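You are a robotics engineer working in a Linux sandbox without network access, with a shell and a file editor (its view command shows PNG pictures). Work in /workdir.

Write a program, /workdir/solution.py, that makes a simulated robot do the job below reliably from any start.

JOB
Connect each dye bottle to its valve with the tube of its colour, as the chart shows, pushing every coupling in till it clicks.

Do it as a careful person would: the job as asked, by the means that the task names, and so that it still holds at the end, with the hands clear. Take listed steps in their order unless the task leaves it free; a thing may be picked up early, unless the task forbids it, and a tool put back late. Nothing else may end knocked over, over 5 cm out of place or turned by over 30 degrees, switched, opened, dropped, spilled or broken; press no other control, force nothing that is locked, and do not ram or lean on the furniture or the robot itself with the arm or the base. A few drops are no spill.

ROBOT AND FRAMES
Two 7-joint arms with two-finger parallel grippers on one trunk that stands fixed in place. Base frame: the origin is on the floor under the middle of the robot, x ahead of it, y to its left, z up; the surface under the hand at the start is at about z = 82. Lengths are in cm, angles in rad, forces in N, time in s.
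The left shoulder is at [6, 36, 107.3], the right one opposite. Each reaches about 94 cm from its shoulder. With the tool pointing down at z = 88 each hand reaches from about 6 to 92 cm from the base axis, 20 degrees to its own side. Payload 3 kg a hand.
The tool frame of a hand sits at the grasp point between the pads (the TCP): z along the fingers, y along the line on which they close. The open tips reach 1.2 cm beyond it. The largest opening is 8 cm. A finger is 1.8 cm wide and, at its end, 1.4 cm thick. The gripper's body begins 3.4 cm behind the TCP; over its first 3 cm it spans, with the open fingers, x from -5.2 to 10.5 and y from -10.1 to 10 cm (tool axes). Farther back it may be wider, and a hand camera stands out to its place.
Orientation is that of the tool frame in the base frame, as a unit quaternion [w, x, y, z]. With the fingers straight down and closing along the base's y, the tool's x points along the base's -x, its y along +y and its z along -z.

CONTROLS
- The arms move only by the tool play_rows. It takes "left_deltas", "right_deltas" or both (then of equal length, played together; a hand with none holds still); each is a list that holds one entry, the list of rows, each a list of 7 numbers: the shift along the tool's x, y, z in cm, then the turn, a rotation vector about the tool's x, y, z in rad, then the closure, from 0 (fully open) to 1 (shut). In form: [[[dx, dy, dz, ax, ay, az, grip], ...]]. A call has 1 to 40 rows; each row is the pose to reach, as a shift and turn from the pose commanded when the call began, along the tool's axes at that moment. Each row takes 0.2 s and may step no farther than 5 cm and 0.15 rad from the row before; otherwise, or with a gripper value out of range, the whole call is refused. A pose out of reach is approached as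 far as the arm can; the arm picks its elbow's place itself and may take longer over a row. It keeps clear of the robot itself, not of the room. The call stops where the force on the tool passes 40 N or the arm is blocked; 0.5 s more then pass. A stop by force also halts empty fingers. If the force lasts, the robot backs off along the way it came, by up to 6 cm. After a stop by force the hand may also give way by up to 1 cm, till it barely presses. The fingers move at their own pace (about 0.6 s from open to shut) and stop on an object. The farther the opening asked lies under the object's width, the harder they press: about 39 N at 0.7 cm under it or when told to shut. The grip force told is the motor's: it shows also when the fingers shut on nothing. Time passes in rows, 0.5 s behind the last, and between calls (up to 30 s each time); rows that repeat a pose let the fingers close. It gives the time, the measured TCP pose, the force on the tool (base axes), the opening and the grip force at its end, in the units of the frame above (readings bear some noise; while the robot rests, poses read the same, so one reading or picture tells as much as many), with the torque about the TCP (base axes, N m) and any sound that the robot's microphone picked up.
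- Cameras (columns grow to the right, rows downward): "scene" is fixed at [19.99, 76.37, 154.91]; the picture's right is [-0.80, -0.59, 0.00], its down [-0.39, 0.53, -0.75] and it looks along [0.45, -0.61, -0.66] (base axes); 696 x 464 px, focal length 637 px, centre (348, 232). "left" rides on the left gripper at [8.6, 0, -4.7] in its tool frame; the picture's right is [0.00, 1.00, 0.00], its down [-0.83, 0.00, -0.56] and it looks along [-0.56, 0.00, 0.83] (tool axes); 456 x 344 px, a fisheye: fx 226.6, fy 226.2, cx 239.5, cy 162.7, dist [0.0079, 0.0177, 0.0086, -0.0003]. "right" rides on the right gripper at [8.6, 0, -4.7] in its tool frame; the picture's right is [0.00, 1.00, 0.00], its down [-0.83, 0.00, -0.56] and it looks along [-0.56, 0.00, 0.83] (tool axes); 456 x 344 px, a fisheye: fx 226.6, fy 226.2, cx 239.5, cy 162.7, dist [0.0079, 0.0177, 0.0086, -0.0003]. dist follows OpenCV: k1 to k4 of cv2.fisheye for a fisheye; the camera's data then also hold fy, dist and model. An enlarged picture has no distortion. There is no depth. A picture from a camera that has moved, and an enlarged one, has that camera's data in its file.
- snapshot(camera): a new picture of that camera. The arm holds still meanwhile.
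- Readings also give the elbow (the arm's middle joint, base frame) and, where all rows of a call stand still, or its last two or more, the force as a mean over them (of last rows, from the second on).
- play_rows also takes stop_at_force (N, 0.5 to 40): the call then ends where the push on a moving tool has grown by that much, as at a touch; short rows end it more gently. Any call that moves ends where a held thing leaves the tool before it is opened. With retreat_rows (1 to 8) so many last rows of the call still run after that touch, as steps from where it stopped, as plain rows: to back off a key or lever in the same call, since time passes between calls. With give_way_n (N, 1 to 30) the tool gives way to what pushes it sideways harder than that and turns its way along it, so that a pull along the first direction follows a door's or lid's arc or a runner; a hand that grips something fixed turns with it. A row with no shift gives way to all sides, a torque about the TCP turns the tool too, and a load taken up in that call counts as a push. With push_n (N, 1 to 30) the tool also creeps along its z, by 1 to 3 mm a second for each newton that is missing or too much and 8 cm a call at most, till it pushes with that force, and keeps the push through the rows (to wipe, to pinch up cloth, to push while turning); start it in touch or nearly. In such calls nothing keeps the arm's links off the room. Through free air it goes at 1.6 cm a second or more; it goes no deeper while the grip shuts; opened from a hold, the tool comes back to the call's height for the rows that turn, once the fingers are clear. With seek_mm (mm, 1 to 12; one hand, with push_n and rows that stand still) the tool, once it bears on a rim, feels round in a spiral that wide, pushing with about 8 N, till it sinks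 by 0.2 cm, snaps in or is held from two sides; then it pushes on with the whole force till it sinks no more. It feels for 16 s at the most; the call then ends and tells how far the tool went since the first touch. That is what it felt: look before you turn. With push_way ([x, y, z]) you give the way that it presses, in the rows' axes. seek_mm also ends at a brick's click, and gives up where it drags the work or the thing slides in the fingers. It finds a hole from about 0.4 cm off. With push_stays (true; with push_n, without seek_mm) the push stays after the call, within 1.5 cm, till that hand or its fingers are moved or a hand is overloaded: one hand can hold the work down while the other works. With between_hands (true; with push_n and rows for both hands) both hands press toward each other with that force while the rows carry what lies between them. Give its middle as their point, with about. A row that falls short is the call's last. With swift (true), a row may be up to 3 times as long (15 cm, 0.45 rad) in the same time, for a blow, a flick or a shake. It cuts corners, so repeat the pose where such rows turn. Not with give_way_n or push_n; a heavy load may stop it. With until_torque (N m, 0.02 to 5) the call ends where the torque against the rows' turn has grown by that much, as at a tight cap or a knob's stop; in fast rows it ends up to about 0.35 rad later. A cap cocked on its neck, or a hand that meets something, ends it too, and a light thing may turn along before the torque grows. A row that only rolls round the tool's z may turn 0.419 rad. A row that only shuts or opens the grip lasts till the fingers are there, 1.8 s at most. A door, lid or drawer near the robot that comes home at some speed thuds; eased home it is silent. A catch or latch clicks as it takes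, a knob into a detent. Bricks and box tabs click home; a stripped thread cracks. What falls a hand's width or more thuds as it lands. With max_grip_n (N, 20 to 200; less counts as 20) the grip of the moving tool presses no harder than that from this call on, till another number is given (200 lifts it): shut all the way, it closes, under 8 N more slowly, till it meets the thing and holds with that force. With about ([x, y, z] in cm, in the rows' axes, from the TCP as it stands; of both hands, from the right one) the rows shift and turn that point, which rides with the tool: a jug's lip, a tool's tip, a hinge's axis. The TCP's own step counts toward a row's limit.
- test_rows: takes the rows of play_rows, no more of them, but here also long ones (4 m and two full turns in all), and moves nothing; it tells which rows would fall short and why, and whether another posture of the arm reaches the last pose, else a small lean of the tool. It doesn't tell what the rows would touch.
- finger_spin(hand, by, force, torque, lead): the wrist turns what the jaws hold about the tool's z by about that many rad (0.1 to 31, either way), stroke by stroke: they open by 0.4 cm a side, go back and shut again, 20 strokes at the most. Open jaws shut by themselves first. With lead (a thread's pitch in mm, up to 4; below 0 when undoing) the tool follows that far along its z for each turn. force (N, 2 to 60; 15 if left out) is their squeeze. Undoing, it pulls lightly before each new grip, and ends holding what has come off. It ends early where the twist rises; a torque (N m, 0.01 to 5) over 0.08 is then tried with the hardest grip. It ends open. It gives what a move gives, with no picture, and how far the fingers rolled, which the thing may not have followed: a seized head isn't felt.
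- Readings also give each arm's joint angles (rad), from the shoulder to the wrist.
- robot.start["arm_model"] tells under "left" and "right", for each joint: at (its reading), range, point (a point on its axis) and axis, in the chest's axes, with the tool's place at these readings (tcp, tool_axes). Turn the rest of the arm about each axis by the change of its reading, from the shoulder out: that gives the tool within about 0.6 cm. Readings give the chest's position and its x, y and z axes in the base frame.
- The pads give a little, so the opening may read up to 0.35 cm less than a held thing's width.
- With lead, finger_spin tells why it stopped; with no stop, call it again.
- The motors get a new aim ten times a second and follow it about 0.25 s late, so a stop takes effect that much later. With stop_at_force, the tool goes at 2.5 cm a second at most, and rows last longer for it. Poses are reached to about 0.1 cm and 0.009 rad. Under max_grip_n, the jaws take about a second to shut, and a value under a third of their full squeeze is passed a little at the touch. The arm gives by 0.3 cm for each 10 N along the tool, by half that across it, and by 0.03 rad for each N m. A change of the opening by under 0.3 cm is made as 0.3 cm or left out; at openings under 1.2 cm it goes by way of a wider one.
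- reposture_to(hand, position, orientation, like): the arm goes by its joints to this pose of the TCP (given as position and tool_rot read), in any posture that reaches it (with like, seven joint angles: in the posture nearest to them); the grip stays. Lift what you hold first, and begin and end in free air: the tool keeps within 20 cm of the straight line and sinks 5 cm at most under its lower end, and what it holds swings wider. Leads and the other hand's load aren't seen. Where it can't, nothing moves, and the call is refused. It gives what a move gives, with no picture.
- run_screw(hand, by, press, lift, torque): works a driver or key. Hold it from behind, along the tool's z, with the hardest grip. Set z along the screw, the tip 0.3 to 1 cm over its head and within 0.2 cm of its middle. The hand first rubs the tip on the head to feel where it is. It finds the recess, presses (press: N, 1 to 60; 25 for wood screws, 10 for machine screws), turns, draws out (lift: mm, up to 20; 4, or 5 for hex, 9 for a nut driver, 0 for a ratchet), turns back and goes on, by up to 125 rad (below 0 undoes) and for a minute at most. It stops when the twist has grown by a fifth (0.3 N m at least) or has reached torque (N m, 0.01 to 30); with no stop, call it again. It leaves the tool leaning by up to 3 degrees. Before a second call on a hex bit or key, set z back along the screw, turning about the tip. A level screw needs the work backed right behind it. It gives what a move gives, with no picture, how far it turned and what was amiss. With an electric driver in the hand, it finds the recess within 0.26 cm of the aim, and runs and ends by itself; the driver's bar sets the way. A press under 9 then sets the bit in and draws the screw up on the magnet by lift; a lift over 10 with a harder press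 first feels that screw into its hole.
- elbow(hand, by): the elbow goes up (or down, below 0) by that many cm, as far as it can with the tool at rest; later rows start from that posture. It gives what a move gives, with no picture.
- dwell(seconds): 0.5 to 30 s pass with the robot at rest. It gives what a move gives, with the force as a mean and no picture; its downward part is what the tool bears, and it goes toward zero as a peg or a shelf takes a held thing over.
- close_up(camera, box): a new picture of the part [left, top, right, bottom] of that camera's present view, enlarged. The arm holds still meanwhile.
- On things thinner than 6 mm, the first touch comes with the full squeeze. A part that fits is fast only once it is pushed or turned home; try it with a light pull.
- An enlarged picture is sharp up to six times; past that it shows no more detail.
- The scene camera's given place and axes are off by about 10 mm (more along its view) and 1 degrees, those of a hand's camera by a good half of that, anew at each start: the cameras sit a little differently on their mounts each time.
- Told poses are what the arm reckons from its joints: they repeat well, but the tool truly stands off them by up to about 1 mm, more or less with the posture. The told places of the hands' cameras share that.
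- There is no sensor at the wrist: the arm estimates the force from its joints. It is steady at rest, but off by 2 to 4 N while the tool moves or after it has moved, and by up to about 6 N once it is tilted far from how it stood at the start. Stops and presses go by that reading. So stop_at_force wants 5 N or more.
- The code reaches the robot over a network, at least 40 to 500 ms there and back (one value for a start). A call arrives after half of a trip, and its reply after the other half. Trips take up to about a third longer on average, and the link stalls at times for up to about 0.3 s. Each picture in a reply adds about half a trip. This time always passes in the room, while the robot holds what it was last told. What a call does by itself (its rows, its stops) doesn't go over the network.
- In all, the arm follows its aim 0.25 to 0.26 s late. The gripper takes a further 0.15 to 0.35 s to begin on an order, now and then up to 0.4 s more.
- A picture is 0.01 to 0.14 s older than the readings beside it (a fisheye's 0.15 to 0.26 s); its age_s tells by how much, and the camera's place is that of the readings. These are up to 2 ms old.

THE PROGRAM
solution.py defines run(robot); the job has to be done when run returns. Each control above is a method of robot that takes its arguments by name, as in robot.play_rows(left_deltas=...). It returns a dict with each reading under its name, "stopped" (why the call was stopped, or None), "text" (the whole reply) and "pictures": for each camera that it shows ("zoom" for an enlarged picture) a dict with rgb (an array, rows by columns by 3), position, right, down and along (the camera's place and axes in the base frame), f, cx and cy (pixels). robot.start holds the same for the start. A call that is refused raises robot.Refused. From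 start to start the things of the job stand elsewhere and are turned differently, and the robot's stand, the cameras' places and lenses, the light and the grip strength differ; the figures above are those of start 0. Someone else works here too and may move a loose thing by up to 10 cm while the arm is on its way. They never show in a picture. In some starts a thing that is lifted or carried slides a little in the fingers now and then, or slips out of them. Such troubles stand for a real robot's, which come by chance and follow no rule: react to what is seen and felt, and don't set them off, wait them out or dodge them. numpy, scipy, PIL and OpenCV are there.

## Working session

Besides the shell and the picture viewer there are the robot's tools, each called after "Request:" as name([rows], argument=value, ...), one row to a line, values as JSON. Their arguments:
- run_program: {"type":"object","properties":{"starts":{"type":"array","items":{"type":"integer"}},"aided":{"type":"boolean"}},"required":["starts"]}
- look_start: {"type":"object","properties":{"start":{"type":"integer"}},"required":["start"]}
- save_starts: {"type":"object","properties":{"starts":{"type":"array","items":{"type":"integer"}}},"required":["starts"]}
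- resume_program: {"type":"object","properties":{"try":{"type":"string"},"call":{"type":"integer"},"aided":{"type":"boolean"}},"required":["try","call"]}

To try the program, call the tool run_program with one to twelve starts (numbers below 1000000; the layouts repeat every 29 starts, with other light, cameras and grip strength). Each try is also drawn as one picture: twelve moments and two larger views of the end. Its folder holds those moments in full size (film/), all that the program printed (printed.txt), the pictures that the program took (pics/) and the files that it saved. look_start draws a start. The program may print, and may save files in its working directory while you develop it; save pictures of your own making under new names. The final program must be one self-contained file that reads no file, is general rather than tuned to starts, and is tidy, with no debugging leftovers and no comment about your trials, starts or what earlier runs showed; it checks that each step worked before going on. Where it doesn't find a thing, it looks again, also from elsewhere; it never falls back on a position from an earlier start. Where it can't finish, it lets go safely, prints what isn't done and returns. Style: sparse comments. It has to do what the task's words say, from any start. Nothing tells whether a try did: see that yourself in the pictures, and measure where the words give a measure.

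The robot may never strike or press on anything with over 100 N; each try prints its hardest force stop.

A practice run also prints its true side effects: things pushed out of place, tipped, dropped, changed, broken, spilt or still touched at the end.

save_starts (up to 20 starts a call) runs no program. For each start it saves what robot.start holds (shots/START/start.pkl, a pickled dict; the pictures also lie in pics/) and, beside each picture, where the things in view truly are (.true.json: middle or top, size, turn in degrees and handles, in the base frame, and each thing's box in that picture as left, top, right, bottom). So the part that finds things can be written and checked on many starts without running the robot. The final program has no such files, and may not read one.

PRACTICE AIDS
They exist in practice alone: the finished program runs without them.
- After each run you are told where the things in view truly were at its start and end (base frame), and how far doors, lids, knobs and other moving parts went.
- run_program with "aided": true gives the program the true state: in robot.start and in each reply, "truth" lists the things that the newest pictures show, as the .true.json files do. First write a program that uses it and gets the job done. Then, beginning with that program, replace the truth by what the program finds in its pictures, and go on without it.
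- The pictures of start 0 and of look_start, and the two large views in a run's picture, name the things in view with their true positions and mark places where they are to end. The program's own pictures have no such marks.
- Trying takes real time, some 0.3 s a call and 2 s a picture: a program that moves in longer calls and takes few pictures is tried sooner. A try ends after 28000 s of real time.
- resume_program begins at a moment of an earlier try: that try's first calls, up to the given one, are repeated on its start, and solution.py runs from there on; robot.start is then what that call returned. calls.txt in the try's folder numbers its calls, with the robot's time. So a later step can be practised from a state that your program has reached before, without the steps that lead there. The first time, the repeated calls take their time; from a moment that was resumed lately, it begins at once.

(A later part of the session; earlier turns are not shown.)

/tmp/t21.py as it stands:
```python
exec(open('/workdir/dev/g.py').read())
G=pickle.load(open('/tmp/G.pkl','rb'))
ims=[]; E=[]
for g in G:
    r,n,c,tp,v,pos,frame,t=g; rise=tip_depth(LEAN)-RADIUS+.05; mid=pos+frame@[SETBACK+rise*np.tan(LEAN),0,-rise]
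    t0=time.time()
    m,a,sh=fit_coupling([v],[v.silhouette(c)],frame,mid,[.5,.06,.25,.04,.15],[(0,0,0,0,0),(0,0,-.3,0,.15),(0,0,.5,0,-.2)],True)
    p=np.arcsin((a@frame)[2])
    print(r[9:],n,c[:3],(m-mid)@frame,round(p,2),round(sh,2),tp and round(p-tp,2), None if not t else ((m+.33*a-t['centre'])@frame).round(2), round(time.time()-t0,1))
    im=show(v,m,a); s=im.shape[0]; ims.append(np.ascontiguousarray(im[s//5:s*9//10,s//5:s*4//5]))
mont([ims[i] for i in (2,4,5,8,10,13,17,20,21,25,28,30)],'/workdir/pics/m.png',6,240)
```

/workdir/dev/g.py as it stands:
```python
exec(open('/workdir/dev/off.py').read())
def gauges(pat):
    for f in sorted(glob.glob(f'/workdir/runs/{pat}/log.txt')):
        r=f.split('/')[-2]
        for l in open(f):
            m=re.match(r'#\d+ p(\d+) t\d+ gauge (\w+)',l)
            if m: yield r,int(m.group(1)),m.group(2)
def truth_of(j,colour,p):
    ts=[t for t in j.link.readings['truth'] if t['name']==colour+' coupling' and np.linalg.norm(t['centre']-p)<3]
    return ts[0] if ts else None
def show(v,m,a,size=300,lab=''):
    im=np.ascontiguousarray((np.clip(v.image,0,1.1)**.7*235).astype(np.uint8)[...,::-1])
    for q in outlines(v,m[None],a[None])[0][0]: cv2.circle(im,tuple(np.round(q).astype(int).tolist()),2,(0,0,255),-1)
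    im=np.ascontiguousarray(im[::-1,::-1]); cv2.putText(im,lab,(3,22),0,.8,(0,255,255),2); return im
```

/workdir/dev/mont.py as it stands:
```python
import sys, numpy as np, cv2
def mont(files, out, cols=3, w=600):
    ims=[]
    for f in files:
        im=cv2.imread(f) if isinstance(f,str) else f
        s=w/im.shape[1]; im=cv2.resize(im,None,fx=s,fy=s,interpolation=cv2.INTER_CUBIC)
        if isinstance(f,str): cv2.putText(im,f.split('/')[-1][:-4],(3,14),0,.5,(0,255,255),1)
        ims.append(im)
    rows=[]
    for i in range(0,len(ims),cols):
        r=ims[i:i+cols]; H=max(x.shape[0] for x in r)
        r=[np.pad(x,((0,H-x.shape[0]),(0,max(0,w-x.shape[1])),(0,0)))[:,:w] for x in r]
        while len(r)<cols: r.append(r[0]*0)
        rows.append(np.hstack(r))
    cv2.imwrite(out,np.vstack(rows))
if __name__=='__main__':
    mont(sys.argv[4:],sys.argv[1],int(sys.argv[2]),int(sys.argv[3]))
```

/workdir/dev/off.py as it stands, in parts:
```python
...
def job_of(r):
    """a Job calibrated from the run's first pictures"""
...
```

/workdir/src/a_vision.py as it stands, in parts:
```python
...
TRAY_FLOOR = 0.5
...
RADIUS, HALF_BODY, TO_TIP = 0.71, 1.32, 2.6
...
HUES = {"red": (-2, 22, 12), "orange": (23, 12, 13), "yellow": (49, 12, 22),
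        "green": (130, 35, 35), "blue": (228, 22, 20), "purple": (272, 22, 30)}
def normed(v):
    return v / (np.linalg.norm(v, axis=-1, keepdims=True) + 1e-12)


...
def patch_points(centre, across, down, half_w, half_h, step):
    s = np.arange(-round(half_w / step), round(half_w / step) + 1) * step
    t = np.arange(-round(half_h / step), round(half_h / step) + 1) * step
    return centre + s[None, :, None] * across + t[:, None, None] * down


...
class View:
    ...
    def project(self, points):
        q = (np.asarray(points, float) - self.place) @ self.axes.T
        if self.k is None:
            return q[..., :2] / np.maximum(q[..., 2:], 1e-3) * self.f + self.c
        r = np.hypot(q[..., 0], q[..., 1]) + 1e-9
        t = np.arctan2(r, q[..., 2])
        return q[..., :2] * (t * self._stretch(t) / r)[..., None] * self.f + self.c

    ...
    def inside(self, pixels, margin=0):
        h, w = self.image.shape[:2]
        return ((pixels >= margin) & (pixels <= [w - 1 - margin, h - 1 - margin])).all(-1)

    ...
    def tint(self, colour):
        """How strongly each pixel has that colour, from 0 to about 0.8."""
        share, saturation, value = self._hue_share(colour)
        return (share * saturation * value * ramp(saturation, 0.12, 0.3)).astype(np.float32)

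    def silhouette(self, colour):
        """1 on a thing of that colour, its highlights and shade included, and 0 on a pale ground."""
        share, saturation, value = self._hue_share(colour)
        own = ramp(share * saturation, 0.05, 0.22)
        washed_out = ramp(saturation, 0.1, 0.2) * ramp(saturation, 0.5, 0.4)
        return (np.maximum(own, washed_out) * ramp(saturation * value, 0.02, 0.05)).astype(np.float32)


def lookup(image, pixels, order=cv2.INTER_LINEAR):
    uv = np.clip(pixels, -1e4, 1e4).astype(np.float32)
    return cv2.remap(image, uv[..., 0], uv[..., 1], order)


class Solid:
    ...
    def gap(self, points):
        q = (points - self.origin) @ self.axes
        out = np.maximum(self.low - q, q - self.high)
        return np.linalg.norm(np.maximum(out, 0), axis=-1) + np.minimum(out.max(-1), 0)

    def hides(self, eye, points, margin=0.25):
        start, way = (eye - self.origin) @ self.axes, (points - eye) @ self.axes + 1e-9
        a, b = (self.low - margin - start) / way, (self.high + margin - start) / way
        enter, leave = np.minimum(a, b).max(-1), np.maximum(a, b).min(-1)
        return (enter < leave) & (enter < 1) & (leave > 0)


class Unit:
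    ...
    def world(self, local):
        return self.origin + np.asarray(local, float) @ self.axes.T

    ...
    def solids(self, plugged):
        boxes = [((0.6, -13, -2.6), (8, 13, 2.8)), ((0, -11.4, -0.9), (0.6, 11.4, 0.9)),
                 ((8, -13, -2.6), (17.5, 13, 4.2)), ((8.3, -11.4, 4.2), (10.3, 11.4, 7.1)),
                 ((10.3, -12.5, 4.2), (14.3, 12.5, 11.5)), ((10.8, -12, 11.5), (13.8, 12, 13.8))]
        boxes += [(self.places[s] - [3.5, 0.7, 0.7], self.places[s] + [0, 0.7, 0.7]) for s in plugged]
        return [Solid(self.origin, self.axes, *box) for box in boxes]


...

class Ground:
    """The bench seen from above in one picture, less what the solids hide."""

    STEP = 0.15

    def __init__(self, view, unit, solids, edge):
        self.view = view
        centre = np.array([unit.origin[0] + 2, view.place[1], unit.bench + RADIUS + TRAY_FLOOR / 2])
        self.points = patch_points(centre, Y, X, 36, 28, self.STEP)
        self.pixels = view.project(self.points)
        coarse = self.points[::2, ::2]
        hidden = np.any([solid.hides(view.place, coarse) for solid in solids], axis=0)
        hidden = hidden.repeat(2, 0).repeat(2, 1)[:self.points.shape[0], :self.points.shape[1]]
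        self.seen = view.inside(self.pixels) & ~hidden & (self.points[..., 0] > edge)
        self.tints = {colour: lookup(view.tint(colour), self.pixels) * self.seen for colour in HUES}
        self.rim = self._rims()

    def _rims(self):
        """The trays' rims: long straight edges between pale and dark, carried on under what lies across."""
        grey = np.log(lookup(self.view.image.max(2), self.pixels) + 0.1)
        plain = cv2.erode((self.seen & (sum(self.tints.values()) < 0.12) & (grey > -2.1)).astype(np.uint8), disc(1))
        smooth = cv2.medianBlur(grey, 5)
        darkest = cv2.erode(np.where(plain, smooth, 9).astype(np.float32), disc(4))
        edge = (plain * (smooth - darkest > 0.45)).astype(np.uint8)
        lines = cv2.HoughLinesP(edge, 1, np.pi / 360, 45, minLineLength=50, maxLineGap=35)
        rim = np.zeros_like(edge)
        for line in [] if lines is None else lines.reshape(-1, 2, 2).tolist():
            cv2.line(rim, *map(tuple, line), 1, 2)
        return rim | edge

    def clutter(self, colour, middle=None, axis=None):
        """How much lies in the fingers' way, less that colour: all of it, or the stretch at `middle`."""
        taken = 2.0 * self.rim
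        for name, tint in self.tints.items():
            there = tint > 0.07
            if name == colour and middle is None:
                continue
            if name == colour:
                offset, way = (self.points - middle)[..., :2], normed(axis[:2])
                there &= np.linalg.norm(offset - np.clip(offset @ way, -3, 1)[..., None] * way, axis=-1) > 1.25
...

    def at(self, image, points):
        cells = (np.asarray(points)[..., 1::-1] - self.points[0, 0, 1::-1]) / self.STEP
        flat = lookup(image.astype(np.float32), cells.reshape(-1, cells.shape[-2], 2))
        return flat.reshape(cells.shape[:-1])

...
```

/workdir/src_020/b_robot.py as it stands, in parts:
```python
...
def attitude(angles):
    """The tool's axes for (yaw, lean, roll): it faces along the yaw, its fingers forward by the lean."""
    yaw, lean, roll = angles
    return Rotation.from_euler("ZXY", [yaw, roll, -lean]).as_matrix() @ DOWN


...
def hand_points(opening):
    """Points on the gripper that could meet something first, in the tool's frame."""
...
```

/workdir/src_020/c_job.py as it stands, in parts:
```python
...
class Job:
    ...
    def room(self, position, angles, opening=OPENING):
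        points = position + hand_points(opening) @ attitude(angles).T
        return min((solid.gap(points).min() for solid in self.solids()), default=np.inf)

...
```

View /workdir/pics/m.png

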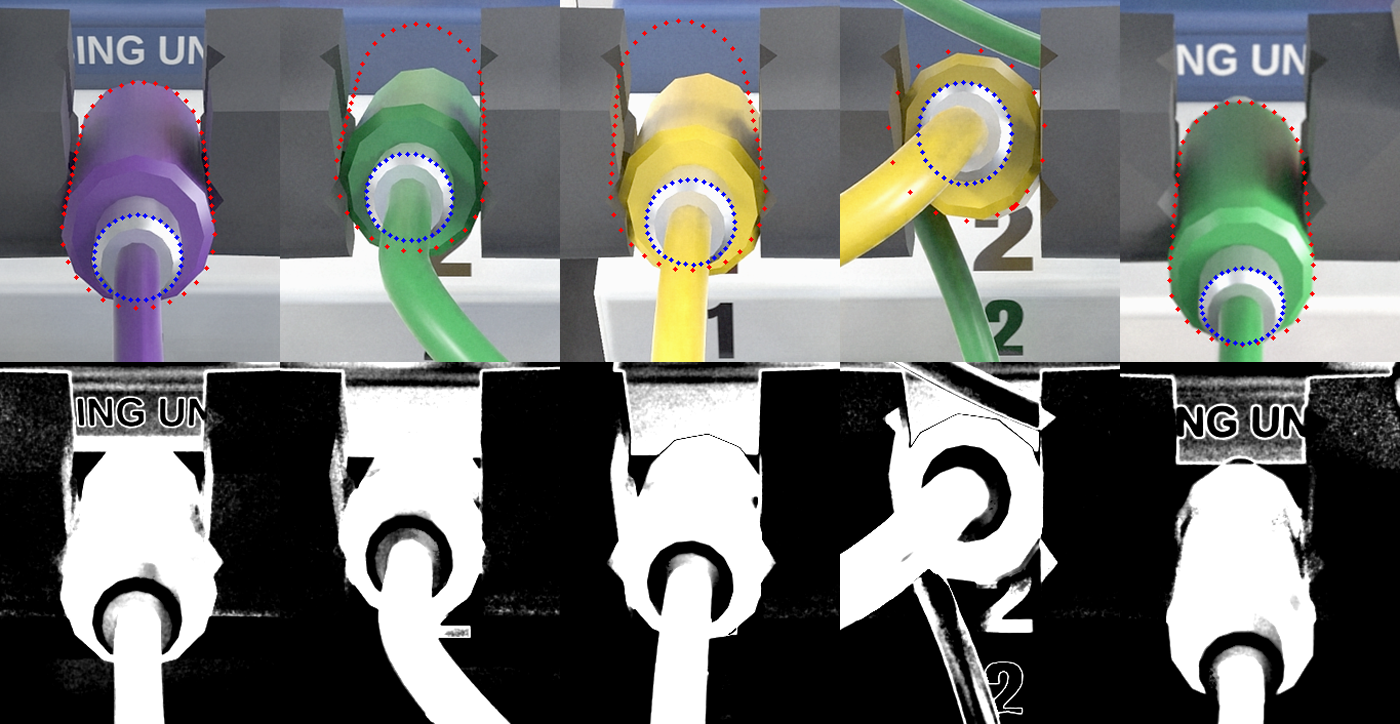

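```bash
cd /workdir && sed -i 's/ramp(saturation, 0.5, 0.4)/ramp(saturation, 0.36, 0.28)/' src/a_vision.py && python /tmp/t21.py | awk '{print}' | cut -c1-75 | sed -n '1,10p;21,22p' && python - <<'E'
s=open('/workdir/src/a_vision.py').read()
a=s.index('class Ground:'); b=s.index('    def at(self, image, points):')
s=s[:a]+'''class Ground:
    """The bench round the unit, seen from above in one picture, less what the solids hide."""

    STEP = 0.15

    def __init__(self, view, unit, solids, edge):
        self.view = view
        centre = np.array([unit.origin[0] + 2, view.place[1], unit.bench + RADIUS + TRAY_FLOOR / 2])
        self.points = patch_points(centre, Y, X, 36, 27, self.STEP)
        self.pixels = view.project(self.points)
        coarse = self.points[::2, ::2]
        hidden = np.any([solid.hides(view.place, coarse) for solid in solids], axis=0)
        hidden = hidden.repeat(2, 0).repeat(2, 1)[:self.points.shape[0], :self.points.shape[1]]
        self.seen = (view.inside(self.pixels) & ~hidden & (self.points[..., 0] > edge)
                     & (np.abs(self.points[..., 1] - unit.origin[1]) < 57))
        self.tints = {colour: lookup(view.tint(colour), self.pixels) * self.seen for colour in HUES}

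    def clutter(self, colour, middle=None, axis=None):
        """Where tubes lie, less that colour: all of it, or only the stretch at `middle`."""
        taken = np.any([tint > 0.07 for name, tint in self.tints.items() if name != colour], axis=0)
        if middle is not None:
            offset, way = (self.points - middle)[..., :2], normed(axis[:2])
            apart = np.linalg.norm(offset - np.clip(offset @ way, -3, 1)[..., None] * way, axis=-1)
            taken |= (self.tints[colour] > 0.07) & (apart > 1.25)
        return taken.astype(np.float32)

    def lies_left(self, colour, middle, axis):
        """Whether the rest of a tube lies to the left of its coupling."""
        offsets = self.points[self.tints[colour] > 0.1] - middle
        return (offsets[np.linalg.norm(offsets, axis=1) < 20] @ np.cross(Z, axis)).sum() > 0

'''+s[b:]
open('/workdir/src/a_vision.py','w').write(s)
E
cat > /tmp/t23.py <<'E'
exec(open('/workdir/dev/off.py').read())
j=job_of('020_start0'); j.plugged=set(range(12))
for hand,side in((j.left,1),):
  for y in (12.1,12.6,8.1,3.9):
    for lean in (.3,.5,.7,.8):
        print(y,lean,[round(j.room(j.unit.world([x,y,2.8+1.87]),(j.unit.yaw-side*np.pi/2,lean,roll*side),0),2) for x in (2.4,) for roll in (.35,.45,.55,.65)])
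E
python /tmp/t23.py; python - <<'E'
exec(open('/workdir/dev/off.py').read())
for lean in (.3,.5,.7,.8):
  for roll in (.45,.55):
    p=hand_points(0)@attitude((-np.pi/2,lean,roll)).T; print(lean,roll,p[p[:,2].argmin()],p[-16:][p[-16:,2].argmin()],'ymin',p[p[:,1].argmin()])
E
```

```text
0 19 pur [-0.04  0.02  0.11] 0.08 0.85 None None 0.3
0 21 pur [-0.03  0.01  0.13] 0.1 0.85 None None 0.3
0 27 gre [0.03 0.02 0.  ] 0.1 0.88 0.01 [ 0.07 -0.03  0.17] 0.3
0 32 gre [0.51 0.11 0.3 ] -0.02 0.95 0.01 [-0.09  0.13  0.14] 0.3
0 46 yel [0.31 0.09 0.18] 0.02 0.89 0.01 [-0.03  0.07  0.14] 0.3
0 59 yel [0.13 0.06 0.54] -0.18 0.92 0.1 [-0.27  0.13  0.28] 0.3
0 61 yel [0.14 0.04 0.51] -0.18 0.82 0.07 [-0.27  0.03  0.31] 0.3
0 63 yel [0.18 0.03 0.51] -0.16 0.82 0.06 [-0.18  0.1   0.31] 0.3
0 68 yel [0.31 0.04 0.48] -0.2 1.0 0.05 [-0.17  0.05  0.24] 0.4
0 70 yel [0.3  0.04 0.44] -0.21 1.0 0.04 [-0.23  0.02  0.24] 0.4
2 53 gre [-0.    0.16 -0.18] 0.19 0.84 0.01 [0.09 0.19 0.13] 0.4
2 55 gre [ 0.05  0.18 -0.18] 0.29 0.83 0.03 [0.19 0.18 0.11] 0.4
12.1 0.3 [np.float64(0.06), np.float64(-0.01), np.float64(-0.07), np.float64(-0.1)]
12.1 0.5 [np.float64(-0.0), np.float64(-0.08), np.float64(-0.13), np.float64(-0.16)]
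12.1 0.7 [np.float64(-0.02), np.float64(-0.09), np.float64(-0.14), np.float64(-0.17)]
12.1 0.8 [np.float64(-0.0), np.float64(-0.07), np.float64(-0.12), np.float64(-0.16)]
12.6 0.3 [np.float64(0.12), np.float64(0.11), np.float64(0.11), np.float64(0.11)]
12.6 0.5 [np.float64(-0.0), np.float64(-0.08), np.float64(-0.13), np.float64(-0.16)]
12.6 0.7 [np.float64(-0.02), np.float64(-0.09), np.float64(-0.14), np.float64(-0.17)]
12.6 0.8 [np.float64(-0.0), np.float64(-0.07), np.float64(-0.12), np.float64(-0.16)]
8.1 0.3 [np.float64(-0.79), np.float64(-0.05), np.float64(-0.07), np.float64(-0.1)]
8.1 0.5 [np.float64(-0.84), np.float64(-0.45), np.float64(-0.13), np.float64(-0.16)]
8.1 0.7 [np.float64(-0.79), np.float64(-0.53), np.float64(-0.18), np.float64(-0.17)]
8.1 0.8 [np.float64(-0.87), np.float64(-0.43), np.float64(-0.38), np.float64(-0.16)]
3.9 0.3 [np.float64(-0.79), np.float64(-0.05), np.float64(-0.07), np.float64(-0.1)]
3.9 0.5 [np.float64(-1.02), np.float64(-0.45), np.float64(-0.13), np.float64(-0.16)]
3.9 0.7 [np.float64(-1.28), np.float64(-0.77), np.float64(-0.18), np.float64(-0.17)]
3.9 0.8 [np.float64(-1.41), np.float64(-0.94), np.float64(-0.38), np.float64(-0.36)]
0.3 0.45 [-10.31   3.11  -2.1 ] [-0.65  0.51 -1.88] ymin [-4.8  -3.73  4.19]
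0.3 0.55 [-10.05   3.11  -3.12] [-0.46  0.51 -1.94] ymin [-5.2  -3.73  3.69]
0.5 0.45 [-10.02   3.56  -2.7 ] [-0.61  0.21 -1.95] ymin [-5.07 -2.49  4.76]
0.5 0.55 [-9.7   3.56 -3.69] [-0.42  0.21 -2.  ] ymin [-5.52 -2.49  4.23]
0.7 0.45 [-0.44 11.71 -3.91] [-0.61 -0.08 -1.96] ymin [-1.11 -1.46 -0.91]
0.7 0.55 [-9.31  3.87 -4.32] [-0.41 -0.08 -2.01] ymin [ 0.18 -1.46 -0.29]
0.8 0.45 [ 0.06 11.32 -4.95] [-0.62 -0.23 -1.94] ymin [-1.18 -1.49 -0.78]
0.8 0.55 [ 0.55 11.32 -4.92] [-0.42 -0.23 -1.99] ymin [-1.09 -1.49 -0.89]
```

```bash
cd /workdir && cat > /tmp/t23.py <<'E'
exec(open('/workdir/dev/off.py').read())
j=job_of('020_start0'); j.plugged=set(range(12))
def dense():
    body=list(itertools.product(np.linspace(-2.2,2.2,9),np.linspace(-10.2,10.2,61),(-3.4,-5,-7,-10.3)))
    return np.array(body+list(itertools.product((-5.3,-4,-3),np.linspace(-2.5,2.5,7),(-4.5,-8.3)))+[(x,s*t,z) for x in(-.9,0,.9) for s in(-1,1) for t,z in((1.5,-.8),(2,-1.6),(2.4,-2.4))])
for y in (12.4,8.1,3.9):
  for lean in (.4,.5,.65):
    out=[]
    for x in (1.7,2.0,2.4):
      for roll in (.45,.55,.62):
        p=j.unit.world([x,y,4.72])+dense()@attitude((j.unit.yaw-np.pi/2,lean,roll)).T
        out.append(min(s.gap(p).min() for s in j.solids()))
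    print(y,lean,np.array(out))
E
python /tmp/t23.py
```

```text
12.4 0.4 [1.31 1.61 1.51 1.11 1.56 1.47 0.88 1.56 1.47]
12.4 0.5 [1.37 1.52 1.42 1.18 1.48 1.39 0.98 1.48 1.39]
12.4 0.65 [1.51 1.37 1.29 1.39 1.35 1.27 1.2  1.35 1.27]
8.1 0.4 [ 0.4   1.2   1.41  0.1   0.93  1.36 -0.29  0.63  1.36]
8.1 0.5 [ 0.25  0.93  1.3  -0.05  0.64  1.27 -0.45  0.29  1.02]
8.1 0.65 [ 0.01  0.62  1.13 -0.29  0.32  0.84 -0.59 -0.08  0.48]
3.9 0.4 [ 0.4   1.2   1.41  0.1   0.93  1.36 -0.29  0.63  1.36]
3.9 0.5 [ 0.25  0.93  1.3  -0.05  0.64  1.27 -0.45  0.29  1.02]
3.9 0.65 [ 0.01  0.62  1.13 -0.29  0.32  0.84 -0.69 -0.08  0.48]
```

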